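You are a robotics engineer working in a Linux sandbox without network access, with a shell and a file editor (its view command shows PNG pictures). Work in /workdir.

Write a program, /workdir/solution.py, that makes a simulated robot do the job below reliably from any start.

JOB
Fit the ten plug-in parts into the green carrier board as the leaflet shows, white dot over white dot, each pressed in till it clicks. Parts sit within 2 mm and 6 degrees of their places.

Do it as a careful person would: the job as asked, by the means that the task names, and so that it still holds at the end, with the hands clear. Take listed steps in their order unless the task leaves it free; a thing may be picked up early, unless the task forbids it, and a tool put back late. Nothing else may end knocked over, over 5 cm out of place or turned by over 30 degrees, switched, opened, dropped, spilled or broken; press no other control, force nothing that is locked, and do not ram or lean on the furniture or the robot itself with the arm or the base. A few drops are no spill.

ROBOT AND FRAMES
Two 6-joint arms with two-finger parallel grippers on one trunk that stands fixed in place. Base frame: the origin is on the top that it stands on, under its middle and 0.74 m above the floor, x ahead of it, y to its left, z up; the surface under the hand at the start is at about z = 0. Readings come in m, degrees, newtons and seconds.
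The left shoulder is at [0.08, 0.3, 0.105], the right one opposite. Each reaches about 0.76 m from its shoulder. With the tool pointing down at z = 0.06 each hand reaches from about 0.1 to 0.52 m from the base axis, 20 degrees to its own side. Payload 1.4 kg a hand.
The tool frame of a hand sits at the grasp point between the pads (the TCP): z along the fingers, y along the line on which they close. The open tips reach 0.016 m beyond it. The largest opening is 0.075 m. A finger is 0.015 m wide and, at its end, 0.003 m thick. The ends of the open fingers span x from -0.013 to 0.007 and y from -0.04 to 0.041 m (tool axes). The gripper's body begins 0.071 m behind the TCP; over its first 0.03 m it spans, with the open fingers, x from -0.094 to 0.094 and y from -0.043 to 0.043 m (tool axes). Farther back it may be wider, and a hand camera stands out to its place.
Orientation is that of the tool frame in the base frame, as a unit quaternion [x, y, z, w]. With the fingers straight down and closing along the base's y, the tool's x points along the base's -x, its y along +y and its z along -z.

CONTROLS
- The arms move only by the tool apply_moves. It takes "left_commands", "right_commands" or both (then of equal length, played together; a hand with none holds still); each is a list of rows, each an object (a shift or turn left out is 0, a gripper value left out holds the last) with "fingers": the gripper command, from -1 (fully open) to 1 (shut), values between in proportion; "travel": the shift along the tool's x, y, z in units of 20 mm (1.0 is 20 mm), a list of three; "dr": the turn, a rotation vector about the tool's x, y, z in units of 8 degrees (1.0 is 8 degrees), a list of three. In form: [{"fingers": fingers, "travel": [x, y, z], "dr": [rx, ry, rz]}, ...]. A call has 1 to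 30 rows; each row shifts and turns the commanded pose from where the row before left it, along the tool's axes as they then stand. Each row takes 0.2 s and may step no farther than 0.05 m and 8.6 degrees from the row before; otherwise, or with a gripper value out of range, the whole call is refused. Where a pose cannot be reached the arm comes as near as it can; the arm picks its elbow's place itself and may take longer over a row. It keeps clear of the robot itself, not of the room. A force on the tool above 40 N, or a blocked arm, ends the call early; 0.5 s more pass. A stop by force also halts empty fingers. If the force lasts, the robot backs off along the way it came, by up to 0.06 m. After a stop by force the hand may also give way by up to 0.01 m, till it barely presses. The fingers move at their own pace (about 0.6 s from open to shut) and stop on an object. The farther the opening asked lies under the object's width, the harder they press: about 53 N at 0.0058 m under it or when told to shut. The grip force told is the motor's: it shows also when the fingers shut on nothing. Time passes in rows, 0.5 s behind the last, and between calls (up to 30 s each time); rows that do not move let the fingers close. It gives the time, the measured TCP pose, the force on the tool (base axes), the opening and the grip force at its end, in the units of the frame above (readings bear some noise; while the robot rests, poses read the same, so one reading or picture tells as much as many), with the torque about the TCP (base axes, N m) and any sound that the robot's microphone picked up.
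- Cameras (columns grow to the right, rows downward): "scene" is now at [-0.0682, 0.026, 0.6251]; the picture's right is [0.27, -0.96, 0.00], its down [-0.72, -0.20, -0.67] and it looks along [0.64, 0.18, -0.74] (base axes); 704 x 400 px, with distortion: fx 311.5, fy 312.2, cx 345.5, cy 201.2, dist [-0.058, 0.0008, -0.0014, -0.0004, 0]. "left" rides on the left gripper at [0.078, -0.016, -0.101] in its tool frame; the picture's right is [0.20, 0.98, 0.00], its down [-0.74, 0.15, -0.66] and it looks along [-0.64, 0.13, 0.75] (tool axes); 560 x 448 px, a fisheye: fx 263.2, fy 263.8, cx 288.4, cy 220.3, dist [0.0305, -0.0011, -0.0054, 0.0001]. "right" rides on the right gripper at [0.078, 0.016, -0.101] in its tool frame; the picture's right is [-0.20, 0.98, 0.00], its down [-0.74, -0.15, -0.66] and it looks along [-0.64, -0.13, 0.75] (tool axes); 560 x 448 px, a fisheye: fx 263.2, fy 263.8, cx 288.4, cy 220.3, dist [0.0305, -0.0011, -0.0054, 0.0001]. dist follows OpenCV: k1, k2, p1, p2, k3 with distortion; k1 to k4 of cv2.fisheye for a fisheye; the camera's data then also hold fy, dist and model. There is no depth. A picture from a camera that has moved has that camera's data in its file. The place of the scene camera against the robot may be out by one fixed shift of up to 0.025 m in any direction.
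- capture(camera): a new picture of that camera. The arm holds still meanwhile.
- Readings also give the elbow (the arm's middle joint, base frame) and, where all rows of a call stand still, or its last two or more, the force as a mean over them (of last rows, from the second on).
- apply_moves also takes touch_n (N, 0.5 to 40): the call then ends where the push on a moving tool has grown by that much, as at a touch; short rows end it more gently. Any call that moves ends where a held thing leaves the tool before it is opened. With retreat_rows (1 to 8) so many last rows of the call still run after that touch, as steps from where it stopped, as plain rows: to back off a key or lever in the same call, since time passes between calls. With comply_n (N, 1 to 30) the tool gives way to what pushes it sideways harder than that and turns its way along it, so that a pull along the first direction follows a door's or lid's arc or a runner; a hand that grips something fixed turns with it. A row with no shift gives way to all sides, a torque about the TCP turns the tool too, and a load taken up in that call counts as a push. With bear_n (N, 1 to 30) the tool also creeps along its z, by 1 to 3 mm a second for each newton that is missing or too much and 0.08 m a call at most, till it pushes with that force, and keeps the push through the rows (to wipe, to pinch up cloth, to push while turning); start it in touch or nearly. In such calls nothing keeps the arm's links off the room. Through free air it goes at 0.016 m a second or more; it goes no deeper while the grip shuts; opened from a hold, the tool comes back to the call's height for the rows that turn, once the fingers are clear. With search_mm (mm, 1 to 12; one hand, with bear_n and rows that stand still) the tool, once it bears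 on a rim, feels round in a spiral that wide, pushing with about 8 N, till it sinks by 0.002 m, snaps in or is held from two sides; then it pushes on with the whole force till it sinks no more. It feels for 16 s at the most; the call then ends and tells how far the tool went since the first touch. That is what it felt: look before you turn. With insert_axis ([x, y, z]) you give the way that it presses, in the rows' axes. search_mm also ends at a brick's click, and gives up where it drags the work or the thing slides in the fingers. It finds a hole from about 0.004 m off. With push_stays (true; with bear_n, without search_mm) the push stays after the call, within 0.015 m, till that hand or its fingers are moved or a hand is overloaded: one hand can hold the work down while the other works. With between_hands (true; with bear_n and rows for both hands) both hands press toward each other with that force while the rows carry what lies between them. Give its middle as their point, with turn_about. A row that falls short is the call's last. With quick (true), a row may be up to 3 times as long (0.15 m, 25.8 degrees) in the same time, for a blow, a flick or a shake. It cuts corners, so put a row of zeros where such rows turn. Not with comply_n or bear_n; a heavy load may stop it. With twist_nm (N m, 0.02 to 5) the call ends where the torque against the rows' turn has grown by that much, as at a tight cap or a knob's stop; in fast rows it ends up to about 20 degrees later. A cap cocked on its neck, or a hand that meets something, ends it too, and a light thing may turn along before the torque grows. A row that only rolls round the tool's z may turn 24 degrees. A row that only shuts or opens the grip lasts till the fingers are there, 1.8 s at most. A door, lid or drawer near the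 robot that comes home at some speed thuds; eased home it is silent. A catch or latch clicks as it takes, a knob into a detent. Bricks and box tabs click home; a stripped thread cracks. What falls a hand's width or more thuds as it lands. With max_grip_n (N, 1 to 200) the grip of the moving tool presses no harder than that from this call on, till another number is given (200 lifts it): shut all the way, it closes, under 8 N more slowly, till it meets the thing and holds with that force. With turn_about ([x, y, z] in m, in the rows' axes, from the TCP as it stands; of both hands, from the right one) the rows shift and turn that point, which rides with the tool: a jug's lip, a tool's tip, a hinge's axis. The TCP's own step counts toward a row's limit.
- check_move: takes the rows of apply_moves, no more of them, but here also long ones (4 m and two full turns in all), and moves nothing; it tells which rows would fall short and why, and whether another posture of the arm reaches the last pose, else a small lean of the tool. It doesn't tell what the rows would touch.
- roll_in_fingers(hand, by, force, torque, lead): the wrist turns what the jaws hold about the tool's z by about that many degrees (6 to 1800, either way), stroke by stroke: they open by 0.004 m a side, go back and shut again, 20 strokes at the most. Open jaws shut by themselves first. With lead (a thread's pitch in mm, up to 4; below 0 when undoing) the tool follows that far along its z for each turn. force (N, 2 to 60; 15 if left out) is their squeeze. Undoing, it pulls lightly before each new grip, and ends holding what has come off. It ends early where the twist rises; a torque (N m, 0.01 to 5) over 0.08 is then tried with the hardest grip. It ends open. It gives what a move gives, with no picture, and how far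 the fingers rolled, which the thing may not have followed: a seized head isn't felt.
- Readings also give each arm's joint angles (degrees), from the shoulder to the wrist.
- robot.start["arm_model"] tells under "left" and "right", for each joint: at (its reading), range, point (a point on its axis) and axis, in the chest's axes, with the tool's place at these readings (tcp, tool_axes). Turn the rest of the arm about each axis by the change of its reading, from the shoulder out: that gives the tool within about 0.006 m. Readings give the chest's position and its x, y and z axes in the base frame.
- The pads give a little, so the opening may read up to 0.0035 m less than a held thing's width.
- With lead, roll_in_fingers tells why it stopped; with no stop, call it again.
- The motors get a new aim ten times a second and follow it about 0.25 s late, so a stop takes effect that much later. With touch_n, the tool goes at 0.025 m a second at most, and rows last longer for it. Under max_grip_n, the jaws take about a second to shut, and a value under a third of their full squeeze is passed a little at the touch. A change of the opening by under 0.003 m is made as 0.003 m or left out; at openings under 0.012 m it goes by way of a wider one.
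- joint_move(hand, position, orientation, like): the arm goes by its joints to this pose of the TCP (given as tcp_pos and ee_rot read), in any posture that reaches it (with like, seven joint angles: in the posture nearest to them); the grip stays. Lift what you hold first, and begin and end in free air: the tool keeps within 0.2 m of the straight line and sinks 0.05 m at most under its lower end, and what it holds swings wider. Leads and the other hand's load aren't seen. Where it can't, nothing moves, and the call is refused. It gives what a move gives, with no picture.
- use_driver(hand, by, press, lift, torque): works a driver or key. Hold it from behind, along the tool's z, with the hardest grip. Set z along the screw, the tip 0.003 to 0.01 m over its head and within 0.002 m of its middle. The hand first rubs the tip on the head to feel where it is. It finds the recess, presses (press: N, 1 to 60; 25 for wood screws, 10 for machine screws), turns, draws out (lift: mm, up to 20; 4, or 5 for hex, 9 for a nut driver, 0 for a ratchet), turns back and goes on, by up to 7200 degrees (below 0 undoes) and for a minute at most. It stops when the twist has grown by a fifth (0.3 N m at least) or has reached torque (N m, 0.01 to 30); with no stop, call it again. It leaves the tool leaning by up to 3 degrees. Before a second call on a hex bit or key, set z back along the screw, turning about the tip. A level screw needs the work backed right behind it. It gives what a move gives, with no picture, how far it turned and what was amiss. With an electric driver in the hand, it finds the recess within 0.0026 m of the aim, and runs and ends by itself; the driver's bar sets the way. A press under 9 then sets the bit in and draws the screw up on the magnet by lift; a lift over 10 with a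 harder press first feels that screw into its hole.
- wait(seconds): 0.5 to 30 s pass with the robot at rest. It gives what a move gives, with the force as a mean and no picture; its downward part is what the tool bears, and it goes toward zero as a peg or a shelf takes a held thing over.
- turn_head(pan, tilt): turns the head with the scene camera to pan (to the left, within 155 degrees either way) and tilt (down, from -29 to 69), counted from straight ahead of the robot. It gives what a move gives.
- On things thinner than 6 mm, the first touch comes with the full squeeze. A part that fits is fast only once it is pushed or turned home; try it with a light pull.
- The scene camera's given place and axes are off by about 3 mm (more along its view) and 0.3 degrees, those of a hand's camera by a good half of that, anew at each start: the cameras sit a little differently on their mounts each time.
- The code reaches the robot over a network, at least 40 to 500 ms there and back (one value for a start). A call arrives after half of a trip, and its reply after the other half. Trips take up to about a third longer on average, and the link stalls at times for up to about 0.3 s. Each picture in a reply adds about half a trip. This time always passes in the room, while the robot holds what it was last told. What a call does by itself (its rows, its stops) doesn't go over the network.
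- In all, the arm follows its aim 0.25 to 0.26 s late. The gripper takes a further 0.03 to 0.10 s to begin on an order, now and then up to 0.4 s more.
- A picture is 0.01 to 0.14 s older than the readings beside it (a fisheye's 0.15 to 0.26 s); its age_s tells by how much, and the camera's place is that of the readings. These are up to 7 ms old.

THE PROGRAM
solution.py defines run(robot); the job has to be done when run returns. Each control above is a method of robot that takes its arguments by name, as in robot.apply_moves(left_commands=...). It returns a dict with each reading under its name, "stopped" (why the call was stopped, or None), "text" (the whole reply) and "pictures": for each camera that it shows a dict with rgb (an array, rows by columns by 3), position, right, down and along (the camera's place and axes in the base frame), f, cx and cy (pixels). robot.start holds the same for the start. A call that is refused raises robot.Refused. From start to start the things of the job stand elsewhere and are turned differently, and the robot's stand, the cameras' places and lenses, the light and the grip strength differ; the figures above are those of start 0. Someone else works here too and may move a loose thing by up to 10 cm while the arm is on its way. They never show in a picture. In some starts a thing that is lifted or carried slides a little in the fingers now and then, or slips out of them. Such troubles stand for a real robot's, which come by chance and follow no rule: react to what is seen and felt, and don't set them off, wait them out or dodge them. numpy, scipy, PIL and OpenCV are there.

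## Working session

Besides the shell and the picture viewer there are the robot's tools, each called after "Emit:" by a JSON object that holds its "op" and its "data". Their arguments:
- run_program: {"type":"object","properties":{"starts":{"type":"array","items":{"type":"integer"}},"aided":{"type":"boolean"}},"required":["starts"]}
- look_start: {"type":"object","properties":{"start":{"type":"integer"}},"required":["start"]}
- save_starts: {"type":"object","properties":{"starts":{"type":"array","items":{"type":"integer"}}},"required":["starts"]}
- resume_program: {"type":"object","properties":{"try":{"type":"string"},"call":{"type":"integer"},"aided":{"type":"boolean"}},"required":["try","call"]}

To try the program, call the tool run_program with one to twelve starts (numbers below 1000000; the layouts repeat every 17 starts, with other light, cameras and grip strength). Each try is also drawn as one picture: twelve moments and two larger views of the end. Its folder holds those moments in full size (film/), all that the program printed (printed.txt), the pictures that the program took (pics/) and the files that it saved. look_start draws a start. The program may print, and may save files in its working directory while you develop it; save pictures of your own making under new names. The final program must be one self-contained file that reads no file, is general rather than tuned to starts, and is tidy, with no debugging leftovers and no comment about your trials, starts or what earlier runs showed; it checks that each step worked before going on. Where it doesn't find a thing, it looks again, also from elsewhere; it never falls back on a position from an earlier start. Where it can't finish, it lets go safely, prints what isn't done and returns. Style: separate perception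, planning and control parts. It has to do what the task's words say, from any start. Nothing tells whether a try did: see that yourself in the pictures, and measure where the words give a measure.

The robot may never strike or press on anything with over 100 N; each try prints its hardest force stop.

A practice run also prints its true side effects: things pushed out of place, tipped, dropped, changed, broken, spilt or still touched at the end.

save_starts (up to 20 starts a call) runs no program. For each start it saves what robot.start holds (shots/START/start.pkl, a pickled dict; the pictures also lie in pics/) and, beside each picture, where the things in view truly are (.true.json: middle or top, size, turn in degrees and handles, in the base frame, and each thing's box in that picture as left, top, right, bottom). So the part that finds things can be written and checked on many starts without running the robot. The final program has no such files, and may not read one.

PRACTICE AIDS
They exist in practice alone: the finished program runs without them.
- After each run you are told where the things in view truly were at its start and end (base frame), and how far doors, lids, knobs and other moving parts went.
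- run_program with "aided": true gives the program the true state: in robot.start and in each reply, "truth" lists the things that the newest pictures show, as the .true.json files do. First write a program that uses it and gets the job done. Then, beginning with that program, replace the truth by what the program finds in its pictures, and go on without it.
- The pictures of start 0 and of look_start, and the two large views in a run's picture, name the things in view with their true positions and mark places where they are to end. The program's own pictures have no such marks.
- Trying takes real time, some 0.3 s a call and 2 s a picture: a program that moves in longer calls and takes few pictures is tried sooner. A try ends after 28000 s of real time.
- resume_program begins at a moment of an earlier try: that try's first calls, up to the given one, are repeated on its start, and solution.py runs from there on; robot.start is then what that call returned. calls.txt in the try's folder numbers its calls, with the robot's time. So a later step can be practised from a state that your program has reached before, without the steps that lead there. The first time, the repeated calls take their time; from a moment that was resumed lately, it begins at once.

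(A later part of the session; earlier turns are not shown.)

```bash
cd /workdir; cp -r src old/src_v9; cat src/c_render.py src/d_views.py
```

```text
# =============================================================================
# PERCEPTION: pictures, drawing the models, fitting them
# =============================================================================

FISHEYE_EDGE = rad(59)    # beyond this angle a hand's picture goes dark
LENS_BLUR = 1.0           # pixels
PIXELS_PER_SAMPLE = 12    # neighbouring pixels that together tell as much as one free sample


class Picture:
    """One camera picture with its lens model."""

    _ray_tables = {}

    def __init__(self, data):
        self.rgb = np.asarray(data["rgb"], np.float32) / 255
        self.focal = np.array([data["f"], data.get("fy", data["f"])])
        self.centre = np.array([data["cx"], data["cy"]])
        self.dist = np.asarray(data.get("dist", np.zeros(5)), float)
        self.fisheye = data.get("model") == "fisheye"
        u, _, v = np.linalg.svd(np.array([data["right"], data["down"], data["along"]]).T)
        self.given = frame(u @ v, data["position"])
        self.size = self.rgb.shape[1], self.rgb.shape[0]
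        self.valid = np.pad(np.ones_like(self.rgb[2:-2, 2:-2, 0], bool), 2)
        if self.fisheye:
            self.valid &= self.ray_table(1)[..., 2] > np.cos(FISHEYE_EDGE)

    def project(self, points):
        """Pixels of points that are given in the camera's frame."""
        k = self.dist
        if self.fisheye:
            radius = np.hypot(points[..., 0], points[..., 1]) + 1e-12
            angle = np.minimum(np.arctan2(radius, points[..., 2]), 1.6)
            gain = angle * np.polyval([k[3], k[2], k[1], k[0], 1], angle ** 2) / radius
            flat = points[..., :2] * gain[..., None]
        else:
            flat = np.clip(points[..., :2] / np.maximum(points[..., 2:], 1e-3), -1.6, 1.6)
            flat = flat + self._distortion(flat)
        return flat * self.focal + self.centre

    def _distortion(self, flat):
        k, x, y = self.dist, flat[..., 0], flat[..., 1]
        r2 = x * x + y * y
        radial = r2 * (k[0] + r2 * (k[1] + r2 * k[4]))
        return np.stack([x * radial + 2 * k[2] * x * y + k[3] * (r2 + 2 * x * x),
                         y * radial + 2 * k[3] * x * y + k[2] * (r2 + 2 * y * y)], -1)

    def rays(self, pixels):
        """Unit rays through pixels, in the camera's frame."""
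        k, seen = self.dist, (np.asarray(pixels, float) - self.centre) / self.focal
        if self.fisheye:
            angle = radius = norm(seen, axis=-1, keepdims=True) + 1e-12
            for _ in range(5):
                angle = radius / np.polyval([k[3], k[2], k[1], k[0], 1], angle ** 2)
            return np.concatenate([seen * np.sin(angle) / radius, np.cos(angle)], -1)
        flat = seen
        for _ in range(8):
            flat = seen - self._distortion(flat)
        ray = np.concatenate([flat, np.ones_like(flat[..., :1])], -1)
        return ray / norm(ray, axis=-1, keepdims=True)

    def ray_table(self, fine):
        """Rays for the whole picture, fine x fine of them to a pixel."""
        key = (fine, self.size, *self.focal, *self.centre, *self.dist)
        if key not in self._ray_tables:
            axes = [(np.arange(n * fine) + 0.5) / fine - 0.5 for n in self.size]
            rows = [self.rays(np.stack([axes[0], np.full_like(axes[0], y)], -1)) for y in axes[1]]
            self._ray_tables[key] = np.array(rows, np.float32)
        return self._ray_tables[key]

    def window(self, points, margin):
        """The pixel box (left, top, right, bottom) round some points."""
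        pixels = self.project(points)
        low = np.clip(np.floor(pixels.min(0)) - margin, 0, self.size)
        high = np.clip(np.ceil(pixels.max(0)) + margin + 1, 0, self.size)
        return tuple(int(v) for v in (*low, *high))

    def pixel_jacobian(self, points):
        step = 1e-5
        return np.stack([self.project(points + step * axis) - self.project(points - step * axis)
                         for axis in np.eye(3)], -1) / (2 * step)


def blur(image, sigma):
    return cv2.GaussianBlur(image, (0, 0), sigma, borderType=cv2.BORDER_REPLICATE) if sigma else image


def grow(mask, pixels):
    kernel = cv2.getStructuringElement(cv2.MORPH_ELLIPSE, (2 * pixels + 1,) * 2)
    return cv2.dilate(mask.astype(np.uint8), kernel) > 0


def sample(image, pixels):
    pixels = pixels.astype(np.float32)
    return cv2.remap(image, pixels[:, :1], pixels[:, 1:], cv2.INTER_LINEAR,
                     borderMode=cv2.BORDER_REPLICATE)[:, 0]


def extreme(values, rows, pick, better):
    """Per pixel, the least or greatest of some planes' values, and that plane."""
    best, plane = values[rows[0]], np.full(values.shape[1:], rows[0], np.int16)
    for row in rows[1:]:
        plane[better(values[row], best)] = row
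        best = pick(best, values[row])
    return best, plane


def cut(planes, camera, rays):
    """Inverse distances at which rays enter and leave a convex body, with the planes met."""
    slack = planes[:, 3] - planes[:, :3] @ camera[:3, 3]
    slack[np.abs(slack) < 1e-7] = 1e-7
    slopes = (planes[:, :3] @ camera[:3, :3] / slack[:, None]).astype(np.float32)
    values = (slopes @ rays.reshape(-1, 3).T).reshape(len(planes), *rays.shape[:2])
    front, back = np.flatnonzero(slack < 0), np.flatnonzero(slack > 0)
    if not len(front):
        nothing = np.zeros(rays.shape[:2], np.float32)
        return nothing, nothing.astype(np.int16), nothing, values
    enter, plane = extreme(values, front, np.minimum, np.less)
    leave = np.maximum(values[back].max(0), 0) if len(back) else np.zeros_like(enter)
    return enter, plane, leave, (values, back)


class Drawing:
    """Models ray-cast into a window of a picture: which face each ray meets, and how near."""

    def __init__(self, picture, items, window, fine=2):
        self.picture, self.window, self.fine = picture, window, fine
        left, top, right, bottom = window
        self.pixels = np.s_[top:bottom, left:right]
        rays = picture.ray_table(fine)[top * fine:bottom * fine, left * fine:right * fine]
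        self.face = np.zeros(rays.shape[:2], np.int16)
        self.nearness = np.zeros(rays.shape[:2], np.float32)
        self.owner = np.concatenate([[-1]] + [np.full(len(m.tags), i) for i, (m, _) in enumerate(items)])
        self.expected = np.vstack([[1, 1, 1]] + [model.colours((picture.given @ pose)[Z, :3]) for model, pose in items],
                                  dtype=np.float32)
        first = 1
        for model, pose in items:
            self._draw(model, pose, rays, first)
            first += len(model.tags)

    def _draw(self, model, pose, rays, first):
        camera = inv(pose)
        probes = self.picture.project(carry(pose, model.probes)) - self.window[:2]
        limit = rays.shape[1], rays.shape[0]
        low, high = probes.min(1), probes.max(1)
        margin = 1.5 + 0.02 * (high - low).max(1, keepdims=True)
        low = np.clip((low - margin) * self.fine, 0, limit).astype(int)
        high = np.clip((high + margin + 1) * self.fine, 0, limit).astype(int)
        for solid, (x0, y0), (x1, y1) in zip(model.solids, low, high):
            if x1 <= x0 or y1 <= y0:
                continue
            area = np.s_[y0:y1, x0:x1]
            enter, plane, leave, _ = cut(solid.planes, camera, rays[area])
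            hit, face = enter > leave, solid.faces[plane]
            if solid.hollow is not None and hit.any():
                mouth, _, wall, (values, back) = cut(solid.hollow.planes, camera, rays[area])
                inside = (mouth >= enter) & (wall < enter)
                plane = extreme(values, back, np.maximum, np.greater)[1]
                enter = np.where(inside, wall, enter)
                face = np.where(inside, solid.hollow.faces[plane], face)
            hit &= enter > self.nearness[area]
            np.copyto(self.nearness[area], enter, where=hit)
            np.copyto(self.face[area], face + np.int16(first), where=hit)

    def shrink(self, image):
        left, top, right, bottom = self.window
        return cv2.resize(image, (right - left, bottom - top), interpolation=cv2.INTER_AREA)

    def paint(self, colours, sigma):
        return blur(self.shrink(np.take(colours, self.face, axis=0)), sigma)

    def cover(self, item):
        """The share of each pixel that shows one of the items."""
        return self.shrink(np.take((self.owner == item).astype(np.float32), self.face))

    def shares(self):
        """A sparse matrix: the share of each pixel that each face covers."""
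        height, width = (n // self.fine for n in self.face.shape)
        faces = self.face.reshape(height, self.fine, width, self.fine).transpose(0, 2, 1, 3).ravel()
        count = self.fine ** 2
        return sparse.csr_matrix((np.full(len(faces), 1 / count, np.float32), faces.astype(np.int32),
                                  np.arange(0, len(faces) + 1, count)), (height * width, len(self.owner)))

    def seen_colours(self, usable, start, trust):
        """The colour of each face as the picture shows it; small faces stay near their start colour."""
        shares, image = self.shares(), self.picture.rgb[self.pixels]
        weight = usable.astype(np.float32)
        area = (shares.T @ weight.ravel())[:, None]
        colours = start.copy()
        for _ in range(4):
            drawn = blur((shares @ colours).reshape(image.shape), LENS_BLUR)
            error = blur((image - drawn) * weight[..., None], LENS_BLUR)
            colours += (shares.T @ error.reshape(-1, 3) + trust * (start - colours)) / (area + trust)
        return np.clip(colours, 0, 1)

    def nearest_surface(self, reach):
        """For each pixel, the distance to the nearest surface within reach, and the item it belongs to."""
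        middle = np.s_[self.fine // 2::self.fine, self.fine // 2::self.fine]
        nearness, owner = self.nearness[middle], self.owner[self.face[middle]]
        kernel = cv2.getStructuringElement(cv2.MORPH_ELLIPSE, (2 * reach + 1,) * 2)
        best, whose = np.zeros_like(nearness), np.full(owner.shape, -1)
        for item in np.unique(owner[owner >= 0]):
            near = cv2.dilate(np.where(owner == item, nearness, 0).astype(np.float32), kernel)
            whose[near > best] = item
            best = np.maximum(best, near)
        return 1 / np.maximum(best, 1e-3), whose


def band_pass(image, usable, sigma, flatten=0.85):
    """An image smoothed by sigma, and freed from slow changes of light and of contrast."""
    weight = usable.astype(np.float32)

    def smooth(values, width):
        return blur(values * weight[..., None], width).reshape(values.shape) / (blur(weight, width)[..., None] + 1e-4)

    image = np.maximum(image, 0.01) ** 0.6
    detail = smooth(image, sigma) - flatten * smooth(image, 2.5 + 2 * sigma)
    return 0.1 * detail / np.sqrt(smooth((detail ** 2).sum(-1, keepdims=True), 2 + 2 * sigma) + 0.02 ** 2)


class Match:
    """A drawing set against the picture, to pull one of its items into place."""

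    def __init__(self, drawing, item, pose, colours, usable, sigma, most=5000):
        picture = self.picture = drawing.picture
        self.corner = np.array(drawing.window[:2])
        self.seen = band_pass(picture.rgb[drawing.pixels], usable, sigma)
        self.drawn = band_pass(drawing.paint(colours, LENS_BLUR), usable, sigma)
        slope = np.stack([cv2.Scharr(self.drawn, cv2.CV_32F, *d) / 32 for d in ((1, 0), (0, 1))], -1)
        reach = int(round(1.5 + sigma))
        distance, whose = drawing.nearest_surface(reach)
        strength = np.sqrt((slope ** 2).sum((2, 3))) * ((whose == item) & ~grow(~usable, reach - 1))
        rows, cols = np.nonzero(strength > max(0.06 * strength.max(), 1e-3))
        keep = np.s_[::len(rows) // most + 1]
        rows, cols = self.at = rows[keep], cols[keep]
        self.count = len(rows)
        points = picture.ray_table(1)[drawing.pixels][rows, cols] * distance[rows, cols, None]
        self.points = carry(inv(pose), points)
        self.template = self.drawn[rows, cols]
        along = slope[rows, cols] @ (picture.pixel_jacobian(points.astype(float)) @ pose[:3, :3])
        self.jacobian = np.concatenate([along, np.cross(self.points[:, None], along)], -1)

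    def residual(self, pose):
        return sample(self.seen, self.picture.project(carry(pose, self.points)) - self.corner) - self.template

    def normal_equations(self, pose):
        """The information matrix and the pull on the item's twist."""
        error = self.residual(pose)
        size = (error ** 2).sum(1)
        scale = max(np.median(size), 1e-4)
        weight = 1 / (scale + size / 3) / PIXELS_PER_SAMPLE
        weighted = (self.jacobian * weight[:, None, None]).reshape(-1, 6)
        return weighted.T @ self.jacobian.reshape(-1, 6), -weighted.T @ error.ravel()

    def agreement(self, pose):
        """The correlation of drawn and seen, 1 at best."""
        drawn = self.template - self.template.mean(0)
        seen = self.residual(pose) + self.template
        seen -= seen.mean(0)
        return float((drawn * seen).sum() / (norm(drawn) * norm(seen) + 1e-9))
Fit = namedtuple("Fit", "pose agreement information")
NO_FIT = Fit(None, 0.0, None)


def belief(pose, axes, shifts_mm, turns_deg):
    """The information matrix for a pose's twist, from its spreads along and about some axes."""
    turn = np.kron(np.eye(2), axes[:3, :3].T @ pose[:3, :3])
    return turn.T @ np.diag(np.r_[np.multiply(shifts_mm, MM), rad(turns_deg)] ** -2.0) @ turn


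class View:
    """A picture with the place of its camera, the pixels that may be used and what is known to stand in it."""

    def __init__(self, picture, camera, usable, props=()):
        self.picture, self.camera, self.usable, self.props = picture, camera, usable, list(props)
        self._grounds = {}
        self.light = self._table_colour()

    def _meet(self, rays, height):
        rays = rays @ self.camera[:3, :3].T
        return place_of(self.camera) + rays * (height - self.camera[Z, 3]) / np.minimum(rays[..., Z:], -1e-3)

    def point_at(self, pixel, height):
        return self._meet(self.picture.rays(pixel), height)

    def ground(self, height=0.0, step=1):
        """For each pixel, the point of a level plane that it shows."""
        if (height, step) not in self._grounds:
            self._grounds[height, step] = self._meet(self.picture.ray_table(1)[::step, ::step], height)
        return self._grounds[height, step]

    def _table_colour(self):
        """The commonest light, warm colour in the work area."""
        chosen = self.usable[::3, ::3] & in_work_area(self.ground(step=3))
        colours = self.picture.rgb[::3, ::3][chosen if chosen.sum() > 200 else self.usable[::3, ::3]]
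        warmth = np.log((colours[:, :2] + 0.02) / (colours[:, 1:] + 0.02))
        warm = (np.abs(warmth - (0.12, 0.22)) < (0.17, 0.16)).all(1) & (colours[:, 1] > 0.2)
        return np.median(colours[warm] if warm.sum() > 50 else colours, 0)

    @cached_property
    def contrast(self):
        """For each pixel, its colour as a multiple of the table's colour round about."""
        smooth, table = blur(self.picture.rgb, 0.7) + 0.02, self.light + 0.02
        for tint, darkest, sigma in ((0.16, 0.35, 6), (0.1, 0.7, 3)):
            weight = (table_like(smooth / table, tint, darkest) & self.usable).astype(np.float32)
            weight = cv2.erode(weight, np.ones((3, 3)))[::4, ::4, None].repeat(3, -1)
            known = blur(smooth[::4, ::4] * weight, sigma) + 1e-3 * (self.light + 0.02)
            table = cv2.resize(known / (blur(weight, sigma) + 1e-3), self.picture.size)
        return smooth / table

    @cached_property
    def bare(self):
        """Which pixels show the bare table."""
        return table_like(self.contrast, 0.13, 0.55) & self.usable

    def pixels(self, points):
        return self.picture.project(carry(inv(self.camera), points))

    def sees(self, points):
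        """Which of the points fall on usable pixels."""
        local = carry(inv(self.camera), points)
        pixels = np.round(self.picture.project(local)).astype(int)
        inside = (local[..., 2] > 0.01) & ((pixels >= 0) & (pixels < self.picture.size)).all(-1)
        pixels[~inside] = 0
        return inside & self.usable[pixels[..., 1], pixels[..., 0]]

    def shows_bare(self, point, hidden):
        """Whether the table is plainly empty where a thing should be."""
        if not self.sees(point[None])[0] or norm(point - place_of(self.camera)) > 2.2 * self.camera[Z, 3]:
            return False
        col, row = self.pixels(point).round().astype(int)
        return (self.bare & ~hidden)[max(row - 2, 0):row + 3, max(col - 2, 0):col + 3].all()

    def window(self, model, pose, margin):
        return self.picture.window(carry(inv(self.camera) @ pose, model.outline), margin)

    def drawing(self, things, window=None, fine=2):
        things = [(model, inv(self.camera) @ pose) for model, pose in things]
        return Drawing(self.picture, things, window or (0, 0, *self.picture.size), fine)

    def draw(self, model, pose, others=(), fine=2, margin=12):
        """A drawing of the model, with all else that is known, in a window round it; None if it is out of sight."""
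        window = self.window(model, pose, margin)
        if min(window[2] - window[0], window[3] - window[1]) < margin + 4:
            return None
        return self.drawing([(model, pose), *others, *self.props], window, fine)

    def misfit(self, things, window):
        """How much of a window some things leave unexplained, whatever their faces' colours."""
        drawing = self.drawing([*things, *self.props], window)
        usable = self.usable[drawing.pixels]
        drawn = drawing.paint(drawing.seen_colours(usable, drawing.expected * self.light, 3), LENS_BLUR)
        error = np.sqrt(self.picture.rgb[drawing.pixels] / self.light) - np.sqrt(drawn / self.light)
        return np.log1p((error ** 2).sum(-1) / 0.12 ** 2)[usable].sum()

    def covered(self):
        """The pixels that the props cover."""
        return self.drawing(self.props, fine=1).face > 0

    def fit(self, model, pose, prior, sigmas, others=(), riders=()):
        """Pulls a model onto the picture, coarse to fine. The prior holds it to where it began; riders move with it."""
        anchor, back = pose, inv(self.camera)
        for sigma in sigmas:
            company = [*others, *((rider, pose @ place) for rider, place in riders)]
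            drawing = self.draw(model, pose, company, fine=1 if sigma > 2.2 else 2 if sigma > 0.8 else 3)
            if drawing is None:
                return NO_FIT
            usable, colours = self.usable[drawing.pixels], drawing.expected * self.light
            if sigma < 2:
                colours = drawing.seen_colours(usable, colours, 3)
            match = Match(drawing, 0, back @ pose, colours, usable, sigma)
            if match.count < 20:
                return NO_FIT
            for _ in range(12):
                information, pull = match.normal_equations(back @ pose)
                step = np.linalg.solve(information + prior, pull - prior @ twist_between(anchor, pose))
                pose = nudge(pose, step)
                if norm(step[:3]) < 0.02 * MM:
                    break
        return Fit(pose, match.agreement(back @ pose), information)


def table_like(contrast, tint, darkest):
    logs = np.log(contrast)
    return ((np.hypot(logs[..., 0] - logs[..., 1], logs[..., 2] - logs[..., 1]) < tint)
            & (contrast[..., 1] > darkest) & (contrast[..., 1] < 1.6))


def in_work_area(points):
    return (points[..., 0] > -0.02) & (points[..., 0] < 0.62) & (np.abs(points[..., 1]) < 0.7)


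def hand_view(data, arm, joints, opening):
    picture, tool, opening = Picture(data), arm.true_pose(joints), round(max(opening, 0) / MM, 1)
    bulk = Drawing(picture, [(gripper_bulk(round(opening)), inv(arm.mount))], (0, 0, *picture.size), 1)
    return View(picture, tool @ arm.mount, picture.valid & ~grow(bulk.cover(0) > 0, 3), [(finger_model(opening), tool)])


def fit_fingers(view, others):
    """Where the camera sits on the gripper, going by the fingers in its picture."""
    (model, tool), = view.props
    fit = View(view.picture, view.camera, view.usable).fit(
        model, tool, belief(tool, tool, [2] * 3, [0.03] * 3), (3, 2, 1.2, 0.8), others)
    return NO_FIT if fit.pose is None else fit._replace(pose=inv(fit.pose) @ view.camera)


def fit_board(view, guess, doubt, others=(), riders=()):
    """The board in a hand's view, if it lies within doubt (m) of the guess."""
    model, loose = board_model(), belief(guess, guess, [30] * 3, [6] * 3)
    if doubt > 0.008:
        steps = np.arange(-int(doubt / 0.014), int(doubt / 0.014) + 1) * 0.014
        best = NO_FIT
        for x, y in sorted(itertools.product(steps, steps), key=norm):
            best = max(best, view.fit(model, shift(x, y, 0) @ guess, loose, (9, 6, 4, 2.5), others, riders), key=agreement_of)
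            if best.agreement > 0.72:
                break
        guess = best.pose
    fit = NO_FIT if guess is None else view.fit(model, guess, loose, (4, 2.5, 1.9, 1.5, 1, 1), others, riders)
    return fit if fit.agreement > 0.62 else NO_FIT


def facing_camera(view, point):
    """A frame with its z along the line of sight to a point."""
    along = unit(point - place_of(view.camera))
    right = unit(np.cross(view.camera[:3, Y], along))
    return frame(np.array([right, np.cross(along, right), along]).T)


def fit_held(view, model, tool, held, others=()):
    """A held part's pose in the tool's frame. One picture can't tell its distance well, so that is kept, like its turn."""
    pose = tool @ held
    sight = facing_camera(view, place_of(pose))
    prior = belief(pose, sight, (2, 2, 0.05), [np.inf] * 3) + belief(pose, tool, [np.inf, 0.5, np.inf], [0.05] * 3)
    window, way = view.window(model, pose, 16), unit(np.cross(sight[:3, Z], tool[:3, Y]))
    fits = [view.fit(model, shift(*way * slid * MM) @ pose, prior, (1.9, 1.2, 0.7), others) for slid in (0, -2.5, 2.5, -5, 5)]
    fits = [fit for fit in fits if fit.agreement > 0.3]
    best = min(fits, default=NO_FIT, key=lambda fit: view.misfit([(model, fit.pose), *others], window)
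               * (1 + 10 * gap_between(pose, fit.pose)[0]))
    fit_held.all = [(round(float(twist_between(pose, f.pose)[:3] @ pose[:3, :3].T @ way * 1000), 1), round(f.agreement, 2), round(view.misfit([(model, f.pose), *others], window))) for f in fits]  # DEBUG
    return NO_FIT if best.pose is None else best._replace(pose=inv(tool) @ best.pose)


class Imprint:
    """How a held part looks between the fingers. It tells whether the part has slid since."""

    REACH = 8

    def __init__(self, view, model, pose):
        drawing = view.draw(model, pose, margin=self.REACH + 1)
        self.pixels, self.mask = drawing.pixels, ~grow(drawing.cover(0) < 0.5, 2) & view.usable[drawing.pixels]
        self.pattern = self._pattern(view)[self.REACH:-self.REACH, self.REACH:-self.REACH]

    def _pattern(self, view):
        return band_pass(view.picture.rgb[self.pixels], self.mask, 0.8, flatten=1) * self.mask[..., None]

    def matches(self, view):
        _, likeness, _, at = cv2.minMaxLoc(cv2.matchTemplate(self._pattern(view), self.pattern, cv2.TM_CCOEFF_NORMED))
        self.last = round(likeness, 2), at[0] - self.REACH, at[1] - self.REACH  # DEBUG
        return likeness > 0.5 and norm(np.subtract(at, self.REACH)) < 1.5


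def agreement_of(fit):
    return fit.agreement


class Calibration:
    """Finds the board's place and the arms' errors together, from the hands' views of the board."""

    BOARD_SPREAD = np.r_[0.02, 0.02, rad(0.5)]
    # An arm's errors: the twist of its foot, the joints' zeros, the twist of its tool.
    ARM_USUAL = np.r_[0, 0, 0, rad([0, -0.7, 0]), np.zeros(9), rad([-0.1, -0.45, 0])]
    ARM_SPREAD = np.r_[[15 * MM] * 3, rad([0.25, 0.3, 0.1]), rad([2.5] * 6), [1.0 * MM] * 3, rad([0.15] * 3)]
    SIGHTING_SPREAD = np.r_[[0.7 * MM] * 3, rad([0.3, 0.4, 0.2])]
    READING_SPREAD = 3 * MM       # of the TCP's place in the posture that an arm starts in

    def __init__(self, start_joints, board):
        self.start_joints, self.first_board, self.board = start_joints, board, board
        self.sightings = {arm: [] for arm in start_joints}
        self.spread = np.r_[self.BOARD_SPREAD, np.tile(self.ARM_SPREAD, len(start_joints))]
        self.state = np.zeros(len(self.spread))

    def add(self, arm, joints, board_in_camera):
        self.sightings[arm].append((joints, inv(board_in_camera)))
        self.solve()

    def solve(self):
        self.state = least_squares(self._errors, self.state, x_scale=self.spread, loss="soft_l1", max_nfev=10).x
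        self._errors(self.state)

    def _errors(self, state):
        self.board = nudge(self.first_board, np.r_[state[:2], 0, 0, 0, state[2]])
        errors = [state / self.spread]
        for (arm, start), values in zip(self.start_joints.items(), np.split(state[3:], len(self.start_joints))):
            foot, arm.joint_errors, tool = np.split(values + self.ARM_USUAL, 3)
            arm.base_error, arm.tool_error = nudge(shift(*arm.foot), foot) @ shift(*-arm.foot), nudge(np.eye(4), tool)
            errors.append(place_of(arm.true_pose(start) - arm.read_pose(start)) / self.READING_SPREAD)
            if self.sightings[arm]:
                joints, cameras = map(np.array, zip(*self.sightings[arm]))
                twists = twist_between(arm.true_pose(joints), self.board @ cameras @ inv(arm.mount))
                errors.append((twists / self.SIGHTING_SPREAD).ravel())
        return np.concatenate(errors)
```

```bash
cd /workdir; cat src/d_z_finding.py src/e_room.py
```

```text
# =============================================================================
# PERCEPTION: finding the board, the leaflet and the parts
# =============================================================================

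Sighting = namedtuple("Sighting", "kind pose score")
NO_SIGHTING = Sighting(None, None, 0.0)
LEAFLET_WIDTH, LEAFLET_LEAN = 0.42, rad(27)
SHEEN = np.float32([0.9, 1.0, 1.3])    # the lamps' white, as a multiple of the table's colour


def find_board(view):
    """The board in a scene view, wherever and however it lies."""
    tint, ground = view.picture.rgb / view.light, view.ground(BOARD_HEIGHT)
    green = (tint[..., 1] > 1.6 * tint[..., 0]) & (tint[..., 1] > 1.2 * tint[..., 2]) & in_work_area(ground) & view.usable
    count, labels, stats, _ = cv2.connectedComponentsWithStats(grow(green, 2).astype(np.uint8))
    best = NO_FIT
    for label in 1 + np.argsort(-stats[1:, cv2.CC_STAT_AREA])[:3]:
        middle, size, angle = cv2.minAreaRect(ground[green & (labels == label)][:, :2].astype(np.float32))
        if not 0.1 < max(size) < 0.3:
            continue
        turns = sorted(rad(angle + np.arange(0, 360, 90)), key=np.sin)
        for turn, (x, y) in itertools.product(turns, sorted(itertools.product((0, -0.015, 0.015), repeat=2), key=norm)):
            guess = spin(Z, turn, (middle[0] + x, middle[1] + y, BOARD_HEIGHT))
            fit = view.fit(board_model(), guess, belief(guess, guess, [30, 30, 15], [0.5, 0.5, 8]), (4, 3, 2, 1, 0.6))
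            best = max(best, fit, key=agreement_of)
            if best.agreement > 0.75:
                return best
    return best if best.agreement > 0.6 else NO_FIT


def find_leaflet(views):
    """The leaflet's frame, at the middle of its lower edge, where paper meets table; None if it isn't seen."""
    cell, best, best_score = 0.004, None, 0.4
    ahead, across = np.meshgrid(np.arange(0.25, 0.66, cell), np.arange(-0.8, 0.8, cell), indexing="ij")
    papers = []
    for view in views:
        tint = (blur(view.picture.rgb, 0.7) + 0.02) / (view.light + 0.02)
        papers.append(np.clip(np.log(tint[..., 2] / tint[..., 0]) / 0.14, 0, 1) * (tint[..., 1] > 0.6))
    for yaw in rad(np.arange(-30, 31, 1.5)):
        points = carry(spin(Z, yaw), np.stack([ahead, across, 0 * ahead], -1))
        seen = [view.sees(points).astype(np.float32) for view in views]
        paper = sum(s * cv2.remap(p, view.pixels(points).astype(np.float32), None, cv2.INTER_LINEAR)
                    for view, p, s in zip(views, papers, seen))

        def strip(width, rows, cols=0):
            mean = [cv2.blur(image, (round(width / cell), 3)) for image in (paper, sum(seen))]
            return np.roll((mean[0] + 0.05) / (mean[1] + 0.1), (-rows, -round(cols / cell)), (0, 1))

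        beyond = LEAFLET_WIDTH / 2 + 0.02
        score = strip(LEAFLET_WIDTH, 2) - strip(LEAFLET_WIDTH, -2) - 0.15 * (strip(0.03, 2, beyond) + strip(0.03, 2, -beyond))
        score[~in_work_area(points)] = 0
        at = np.unravel_index(score[3:-3].argmax(), score[3:-3].shape)
        if score[3:-3][at] > best_score:
            best, best_score = spin(Z, yaw, points[3:-3][at]) @ spin(Y, LEAFLET_LEAN), score[3:-3][at]
    return best


def outline_mask(view, blocks=(), rods=()):
    """The pixels that some blocks and rods cover."""
    mask, back = np.zeros(view.usable.shape, np.uint8), inv(view.camera)
    cube = np.array([p for p in itertools.product((-1, -0.5, 0, 0.5, 1), repeat=3) if 1 in np.abs(p)])
    for pose, half in blocks:
        points = carry(back, np.maximum(carry(pose, cube * half), (-np.inf, -np.inf, 0)))
        points = points[points[:, Z] > 0.25 * norm(points, axis=1)]
        if len(points) > 2:
            cv2.fillConvexPoly(mask, cv2.convexHull(view.picture.project(points).round().astype(np.int32)), 1)
    for a, b, radius in rods:
        for point in carry(back, span(a, b, 0.015)):
            if point[Z] > max(0.4 * norm(point), 0.12):
                size = view.picture.focal[0] * radius / (norm(point) if view.picture.fisheye else point[Z])
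                cv2.circle(mask, tuple(int(v) for v in view.picture.project(point)), int(size), 1, -1)
    return mask > 0


class Blob:
    """A patch that differs from its backdrop, to be explained by one of the parts."""

    def __init__(self, view, mask, open_ground, backdrop=1.0, floor=0.0):
        self.view, self.floor, self.slide = view, floor, 16 if floor else 8
        self.middle = view.ground(floor + 0.01)[mask].mean(0)
        self.pixel_size = norm(self.middle - place_of(view.camera)) / view.picture.focal[0]
        self.whole = open_ground[grow(mask, 2)].mean() > 0.97
        near = grow(mask, 3) & open_ground
        seen = (np.sqrt(view.contrast) - 1) * near[..., None]
        unexplained = ((np.sqrt(view.contrast) - np.sqrt(backdrop)) ** 2).sum(-1) * near
        layers = np.dstack([2 * seen, -1.0 * open_ground, unexplained - (seen ** 2).sum(-1)])
        self._layers = np.pad(layers.astype(np.float32), ((self.slide,) * 2,) * 2 + ((0, 0),))
        self._energy = unexplained.sum() + 1e-6

    def explain(self, kind, pose, slide=True, sheen=0.2):
        """The share of the patch's contrast that a part explains, slid to where it does so best."""
        model, view = part_model(kind), self.view
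        left, top, right, bottom = window = view.window(model, pose, 3)
        if min(right - left, bottom - top) < 4:
            return Sighting(kind, pose, -1.0)
        things = [(model, pose)] + [(shadow, pose) for shadow, _ in shadows(kind, pose) if not self.floor]
        drawing = view.drawing(things, window, 1 + (self.pixel_size > 1.2 * MM or not slide))
        gloss = sheen * np.sqrt(drawing.expected.max(1)) * (drawing.owner == 0)
        drawn = np.sqrt(drawing.paint(np.hypot(drawing.expected, gloss[:, None] * SHEEN), 1.2)) - 1
        layers = self._layers[top:bottom + 2 * self.slide, left:right + 2 * self.slide]
        gain = (cv2.matchTemplate(layers[..., :4], np.dstack([drawn, (drawn ** 2).sum(-1)]), cv2.TM_CCORR)
                + cv2.matchTemplate(layers[..., 4], blur(drawing.cover(0), 1.2) ** 2, cv2.TM_CCORR))
        row, col = np.unravel_index(gain.argmax(), gain.shape) if slide else (self.slide, self.slide)
        middle = carry(pose, model.middle)
        moved = view.point_at(view.pixels(middle) + (col - self.slide, row - self.slide), middle[Z])
        return Sighting(kind, shift(*(moved - middle)) @ pose, gain[row, col] / self._energy)

    def sightings(self, ways, step):
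        """Some parts, each resting in some way, at every so many degrees; the best first."""
        yaws = spin(Z, rad(np.arange(0, 360, step)), (*self.middle[:2], self.floor))
        return sorted((self.explain(kind, pose) for kind, face in ways for pose in yaws @ face), key=score_of, reverse=True)

    def recall(self, kind, pose):
        """A part that rests as it was seen to, where the patch is."""
        return self.explain(kind, shift(*self.middle[:2], self.floor) @ on_table(part_model(kind), pose))

    def recognise(self, kinds):
        """The likeliest parts and poses among those in which parts are laid out."""
        ways = [(kind, face) for kind in kinds for face in resting_faces(kind)[:1 + (kind in PLUGS)]]
        return self.sightings(sorted(ways, key=lambda way: -self.sightings([way], 51.5)[0].score)[:3], 15)

    def recognise_fallen(self, kind):
        """The likeliest poses of a part, however it is tilted."""
        return self.sightings([(kind, tilt) for tilt in any_tilts(kind)], 24)

    def pinpoint(self, sightings, others, fallen=False):
        """The best of some sightings on the table, once each has been fitted closely."""
        results, tilt = [], 12 if fallen else 0.1
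        for kind, pose, _ in sightings:
            model = part_model(kind)
            pose, agreement, _ = self.view.fit(model, pose, belief(pose, np.eye(4), [10, 10, 1.5], [tilt, tilt, 10]),
                                               (3, 2, 1.2, 0.7), others, shadows(kind, pose))
            if pose is None:
                continue
            if pose[Z, Z] > 0.97:
                pose = spin(Z, heading(pose), place_of(pose))
            height = on_table(model, pose)[Z, 3]
            score = (agreement + max(self.explain(kind, pose, False, sheen).score for sheen in (0, 0.3, 0.55))) / 2
            score -= 10 * max(abs(pose[Z, 3] - height) - 0.004, 0) + 0.09 * fallen
            results.append(Sighting(kind, along_sight(pose, place_of(self.view.camera), shift(0, 0, height)), score))
        self.results = sorted(results, key=lambda s: -s.score)  # DEBUG
        return max(results, key=score_of, default=NO_SIGHTING)


def score_of(sighting):
    return sighting.score


def distinct(sightings, count, margin=np.inf):
    """The first few sightings that look unlike each other and score within a margin of the very first."""
    chosen = []
    for new in sightings:
        if len(chosen) == count or new.score < sightings[0].score - margin:
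            break
        alike = new.pose @ spin(Z, np.linspace(0, 2 * np.pi, SYMMETRY[new.kind], endpoint=False))
        if all(old.kind != new.kind or norm(twist_between(alike, old.pose)[:, 3:], axis=1).min() > rad(35) for old in chosen):
            chosen.append(new)
    return chosen


def find_blobs(view, hidden):
    """The patches of a part's size on the table, outside the hidden pixels."""
    ground, camera = view.ground(0.01), place_of(view.camera)
    open_ground = view.usable & ~hidden & in_work_area(ground) & (norm(ground - camera, axis=-1) < 2.2 * camera[Z])
    count, labels, stats, centres = cv2.connectedComponentsWithStats((open_ground & ~view.bare).astype(np.uint8))
    blobs = []
    for label in range(1, count):
        pixel_size = norm(view.point_at(centres[label], 0.01) - place_of(view.camera)) / view.picture.focal[0]
        area, extent = stats[label, cv2.CC_STAT_AREA] * pixel_size ** 2, stats[label, 2:4].max() * pixel_size
        if area > 90 * MM ** 2 and extent < 0.11:
            border = grow(labels == label, 2) & (labels != label)
            if view.bare[border].mean() > 0.4 and in_work_area(ground[border]).all():
                blobs.append(Blob(view, labels == label, open_ground))
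    return blobs


def backdrop_of(view, things):
    """The contrast that a view would have with just these things on the table, and with the lamps' sheen that it shows."""
    drawing = view.drawing(things)
    colours = drawing.seen_colours(view.usable, drawing.expected * view.light, 300) / view.light
    backdrop = drawing.paint(np.where(drawing.owner[:, None] < 0, 1, colours), 1.2)
    sheen = cv2.medianBlur(((view.contrast ** 2 - backdrop ** 2) / SHEEN ** 2).min(-1).clip(0), 5)
    return np.sqrt(backdrop ** 2 + cv2.erode(sheen, np.ones((3, 3)))[..., None] * SHEEN ** 2)


def placed_by_board(view, world):
    """A hand's view with its camera placed by the board in it and the fingers masked; None if the board isn't seen."""
    board = fit_board(view, world.board, 0, riders=world.riders())
    if board.pose is not None:
        return View(view.picture, world.board @ inv(board.pose) @ view.camera, view.usable & ~grow(view.covered(), 2))
    return None


class StraySearch:
    """Finds a part that has fallen onto the board or beside it, from several views."""

    def __init__(self, views, world, kind):
        self.views, self.board, self.kind, self.model = views, world.board, kind, part_model(kind)
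        self.things = world.fixtures() + [(part.model, part.pose) for part in world.loose if part.certainty >= SEEN]
        self.blocks, self.size = world.blocks(), norm(self.model.high - self.model.low)
        self.seats = [world.seat(index) for index, place in enumerate(PLACES) if place.kind == kind and index not in world.seated]
        self.backdrops = [backdrop_of(view, self.things) for view in views]

    def best(self):
        """The part's pose, or None."""
        leads = [(spot, self._anyhow) for spot in self._odd_spots()]
        leads += [(carry(seat, self.model.middle), partial(self._half_in, seat)) for seat in self.seats]
        found = []
        for spot, guesses in leads:
            blobs = [Blob(view, norm(view.ground(spot[Z]) - spot, axis=-1) < self.size / 2 + 0.012, view.usable, backdrop, BOARD_HEIGHT)
                     for view, backdrop in zip(self.views, self.backdrops) if view.sees(spot[None])[0]]
            if len(blobs) > 1:
                found += [self._verify(blobs, pose) for pose in guesses(blobs)]
        self.found = sorted(found, key=score_of, reverse=True)  # DEBUG
        return max((sighting for sighting in found if sighting.score > 0), key=score_of, default=NO_SIGHTING).pose

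    def _odd_spots(self):
        """The spots that look least as they should."""
        grid = carry(self.board, np.stack([*np.mgrid[-140:140, -105:105], np.full((280, 210), 8)], -1) * MM)
        logs = count = np.zeros(grid.shape[:2])
        for view, backdrop in zip(self.views, self.backdrops):
            error = blur(np.minimum(norm(np.sqrt(view.contrast) - np.sqrt(backdrop), axis=-1), 0.35), 1.5) + 0.02
            error, seen = cv2.remap(error, view.pixels(grid).astype(np.float32), None, cv2.INTER_NEAREST), view.sees(grid)
            logs, count = logs + seen * np.log(error + 1e-6), count + seen
        oddness = blur(np.exp(2 * logs / np.maximum(count, 1)) * (count > 1), 0.18 * self.size / MM)
        for _ in range(4):
            spot = grid[np.unravel_index(oddness.argmax(), oddness.shape)]
            oddness[norm(grid - spot, axis=-1) < 0.025] = 0
            yield spot

    def _support(self, pose):
        """1 for a part that rests on something, less if it floats or is sunk in."""
        points = carry(pose, self.model.points)
        return np.exp(-(min(distance_to_blocks(points, self.blocks).min(), points[:, Z].min()) / 0.007) ** 2)

    def _share(self, blobs, pose):
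        return np.mean([blob.explain(self.kind, pose, False).score for blob in blobs])

    def _half_in(self, seat, blobs):
        """The likeliest poses of a part that has sunk into its socket, straight or on one side."""
        turns = [np.eye(4)] + [spin(Z, way) @ spin(X, tilt) @ spin(Z, -way)
                               for way in rad(np.arange(0, 360, 45)) for tilt in rad([14, 28, 42])]
        poses = [seat @ shift(0, 0, 0.001) @ on_table(self.model, turn) for turn in turns]
        return poses[:1] + sorted(poses[1:], key=partial(self._share, blobs))[-4:]

    def _anyhow(self, blobs):
        """Poses that one view suggests and the others bear out."""
        guesses = []
        for blob in blobs:
            for _, pose, _ in distinct(blob.recognise_fallen(self.kind), 10):
                sight = unit(carry(pose, self.model.middle) - place_of(blob.view.camera))
                poses = [shift(*sight * depth * MM) @ pose for depth in range(-12, 13, 4)]
                guesses.append(max((Sighting(self.kind, pose, self._share(blobs, pose) * self._support(pose)) for pose in poses),
                                   key=score_of))
        return [guess.pose for guess in sorted(guesses, key=score_of, reverse=True)[:10]]

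    def _verify(self, blobs, pose):
        """A guess fitted to the views in turn, and scored by how much better they are explained with it."""
        agreements, misfits = [], []
        for sigmas, view in itertools.product([(3, 2), (1.9, 1.2), (1.2,)], [blob.view for blob in blobs]):
            prior = belief(pose, facing_camera(view, place_of(pose)), [4, 4, 0.5], [8] * 3)
            fit = view.fit(self.model, pose, prior, sigmas, self.things)
            if fit.pose is None:
                return Sighting(self.kind, pose, 0)
            pose, agreements = fit.pose, agreements[1 - len(blobs):] + [fit.agreement]
        for blob in blobs:
            window = blob.view.window(self.model, pose, 6)
            misfits.append([blob.view.misfit(self.things + part, window) * blob.pixel_size ** 2 for part in ([], [(self.model, pose)])])
        (before, after), agreement = np.mean(misfits, 0), np.mean(agreements)
        share = max(blob.explain(self.kind, pose, False).score for blob in blobs)
        sure = agreement > 0.68 and after < 0.83 * before and share > 0.15 and self._support(pose) > 0.3
        return Sighting(self.kind, pose, sure * (before - after) * agreement ** 6 * self._support(pose))
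# =============================================================================
# PLANNING: what stands where, and how far a hand stays from it
# =============================================================================

Block = namedtuple("Block", "pose half")     # an oriented box: its middle's frame and half its size
Clearance = namedtuple("Clearance", "things robot table")
APPROACH = 0.032                             # the straight way down to a part, a socket or the table
FAR = 0.05                                   # clearances beyond this are all alike
LINK_RADIUS = 0.045


def block(pose, low, high):
    return Block(pose @ shift(*np.add(low, high) / 2), np.subtract(high, low) / 2)


ROBOT_RODS = [((0.06, y, 0), (0.06, y, 0.10), 0.048) for y in (-0.3, 0.3)] + [((-0.03, 0, 0), (-0.03, 0, 0.06), 0.076)]
MAST = ((-0.03, 0, 0.07), (-0.09, 0, 0.6), 0.04)
ROBOT_BLOCKS = [block(shift(0.06, y + step, 0), (-0.037, -0.034, -0.1), (0.037, 0.034, 0.009))
                for y in (-0.3, 0.3) for step in (-0.07, 0.07)]
# The robot keeps its hands out of these, going by its own readings.
FOOT_GUARDS = [((0.06, y - 0.075, 0.039), (0.06, y + 0.075, 0.039), 0.039) for y in (-0.3, 0.3)]

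GLIMPSED, UNCLEAR, SEEN, CERTAIN = range(4)    # a part has been seen in part, whole, well enough to tell what it is, or closely


class Part:
    """A loose part, and what has gone wrong with it so far. A stray one has fallen onto the board."""

    def __init__(self):
        self.kind = self.pose = self.model = None
        self.pixel_size, self.certainty, self.stray, self.setbacks = np.inf, GLIMPSED, False, 0
        self.bad_grasps, self.failed_holds = set(), Counter()    # those that can't be had, and those that were tried in vain
        self.earlier_poses = []

    def see(self, kind, pose, pixel_size=np.inf, certainty=CERTAIN, stray=False):
        if kind == "buzzer":    # it is round, so its x may be taken as level
            pose = pose @ spin(Z, -heading(pose) if pose[Z, Z] > 0.99 else np.arctan2(-pose[Z, X], pose[Z, Y]))
        if self.kind != kind or norm(carry(pose, self.model.middle) - self.middle) > 0.015:
            self.bad_grasps.clear()
        self.kind, self.pose, self.model = kind, pose, part_model(kind)
        self.pixel_size, self.certainty, self.stray = pixel_size, certainty, stray
        return self

    @property
    def middle(self):
        return carry(self.pose, self.model.middle)

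    @property
    def stands(self):
        """Whether it stands upright on the table."""
        return self.pose[Z, Z] > 0.99 and not self.stray


class World:
    """All that is known of the work area."""

    def __init__(self, board, leaflet):
        self.board, self.leaflet = board, leaflet
        self.loose, self.lost, self.seated, self.fallen_kinds = [], [], set(), set()

    def lose(self, part):
        """Strikes a part off the list, since it isn't where it was thought to be."""
        part.certainty = UNCLEAR if part.certainty == CERTAIN else GLIMPSED
        self.loose.remove(part)
        self.lost.append(part)

    def drop(self, part, pose):
        """Notes that a part has fallen from some pose."""
        self.lose(part.see(part.kind, shift(*carry(pose, part.model.middle)[:2], 0) @ on_table(part.model, pose)))
        self.fallen_kinds.add(part.kind)

    def add_stray(self, kind, pose):
        """Notes a part that has been found on the board, in place of whatever was thought to be there."""
        part = next((part for part in reversed(self.lost) if part.kind == kind), Part()).see(kind, pose, 0, stray=True)
        self.lost = [other for other in self.lost if other is not part]
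        self.loose = [other for other in self.loose if norm(other.middle - part.middle) > 0.015] + [part]

    def wanted_kinds(self):
        return [place.kind for index, place in enumerate(PLACES) if index not in self.seated]

    def seat(self, place):
        return self.board @ seat_on_board(place)

    def riders(self):
        """The seated parts, with their poses on the board."""
        return [(part_model(PLACES[place].kind), seat_on_board(place)) for place in self.seated]

    def fixtures(self):
        return [(board_model(), self.board)] + [(model, self.board @ pose) for model, pose in self.riders()]

    def fixed_blocks(self):
        blocks = [block(self.board, solid.low, solid.high) for solid in board_model().solids[:2]]
        blocks += [block(self.seat(place), *box) for place in self.seated for box in part_boxes(PLACES[place].kind)]
        return blocks + [block(self.leaflet, (-0.004, -0.215, 0), (0.15, 0.215, 0.305))]

    def blocks(self, but=None, free_place=None):
        """Boxes round everything but one part and the socket that it goes to."""
        blocks = [block(part.pose, part.model.low, part.model.high) for part in self.loose
                  if part is not but and part.certainty > GLIMPSED]
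        blocks += [block(self.board, solid.low, solid.high) for place in set(range(len(PLACES))) - self.seated - {free_place}
                   for solid in board_model().sockets[place]]
        return blocks + self.fixed_blocks()


@lru_cache(64)
def gripper_points(opening):
    """Points on the gripper, in the tool's frame (opening in mm)."""
    points = []
    for z in (16.3, 11, 5, -3, -12, -26, -40, -55):
        back, front, outer = (np.interp(-z, (-16.3, 12, 55), v) for v in ((-6.6, -33, -98), (6.6, 13, 22), (3, 8, 26)))
        for x, side, y in itertools.product(span(back, front, 8 if z > -10 else 22), (-1, 1), (0, outer)):
            points.append((x, side * (opening / 2 + (y if x > -50 else y / 2)), z))
    points += itertools.product(span(-95, 28, 35), span(-47, 47, 35), (-70, -100))
    return np.array(points) * MM


def hand_points(arm, opening):
    housing = np.array(list(itertools.product((-14, 0, 14), (-14, 14), (-24, 0)))) * MM
    return np.vstack([gripper_points(2 * round(opening / 2 / MM)), carry(arm.mount, housing),
                      span(place_of(arm.mount), (0, 0, -0.13), 0.025)])


def arm_rods(arm, joints):
    shoulder, elbow, wrist, roll, tool = map(place_of, arm.true_links(joints))
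    return [(shoulder, elbow, LINK_RADIUS), (elbow, wrist, 0.06), (wrist, roll, 0.06), (roll, (roll + 2 * tool) / 3, 0.09)]


def distance_to_blocks(points, blocks):
    """Each point's distance to the nearest block; below 0 inside one."""
    flat = points.reshape(-1, 3)
    (x, y, z), nearest = flat.T.copy(), np.full(len(flat), 1.0)
    for pose, half in blocks:
        middle, reach = place_of(pose), np.abs(pose[:3, :3]) @ half + FAR + LINK_RADIUS * (half[Z] > 0.1)
        near = np.flatnonzero((np.abs(x - middle[X]) < reach[X]) & (np.abs(y - middle[Y]) < reach[Y])
                              & (z < middle[Z] + reach[Z]))
        outside = np.abs((flat[near] - middle) @ pose[:3, :3]) - half
        nearest[near] = np.minimum(nearest[near], norm(np.maximum(outside, 0), axis=1) + np.minimum(outside.max(1), 0))
    return nearest.reshape(points.shape[:-1])


def offset_from_line(points, a, b):
    offset, length = points - a, np.subtract(b, a)
    return offset - np.clip((offset * length).sum(-1) / (length ** 2).sum(-1), 0, 1)[..., None] * length


def distance_to_rod(points, a, b, radius):
    return norm(offset_from_line(points, a, b), axis=-1) - radius


def withdrawn(tool, height):
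    """Tool poses some way up. Beside a foot they also draw back from it, across the line on which the fingers close."""
    tip, across, drift = place_of(tool) + TIP * tool[..., :3, Z], np.cross(tool[..., :3, Y], UP), 0
    for a, b, radius in FOOT_GUARDS:
        away = offset_from_line(tip, a, b) * (1, 1, 0)
        distance = norm(away, axis=-1)
        drift += np.clip((radius + 0.055 - distance) / 0.025, 0, 1) * np.clip(1.5 * (away * across).sum(-1) / distance, -1, 1)
    tool = raised(tool, height)
    tool[..., :3, 3] += 0.7 * min(height, APPROACH) * drift[..., None] * across
    return tool


class Room:
    """What one arm has to keep clear of."""

    def __init__(self, arm, blocks, other_arm):
        self.arm, self.blocks, self.rods = arm, blocks, [*ROBOT_RODS, MAST, *other_arm]

    def clearance(self, joints, opening, load=np.zeros((0, 3))):
        """How far the arm stays from things, the robot's body and the table, at each of some joint angles."""
        shoulder, elbow, wrist, roll, tool = self.arm.true_links(joints)
        shape = np.vstack([load, hand_points(self.arm, opening)])
        hand = carry(tool, shape)
        motors = np.concatenate([place_of(wrist)[:, None], carry(roll, [(0, 0, 0), (0, 0, 0.045)])], 1)
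        points = np.concatenate([hand, motors], 1)
        radii = np.r_[np.zeros(hand.shape[1]), [LINK_RADIUS] * motors.shape[1]]
        rods = self.rods + [(place_of(shoulder)[:, None], place_of(elbow)[:, None], 0.04)]
        body = [distance_to_rod(points[:, ::-2], *rod) - radii[::-2] for rod in rods]
        read = carry(self.arm.read_pose(joints), shape[len(load):])
        body += [distance_to_blocks(hand, ROBOT_BLOCKS)] + [distance_to_rod(read, *rod) for rod in FOOT_GUARDS]
        return Clearance(np.minimum((distance_to_blocks(points, self.blocks) - radii).min(1), FAR),
                         np.minimum(np.concatenate(body, 1).min(1), FAR), hand[..., Z].min(1))
```

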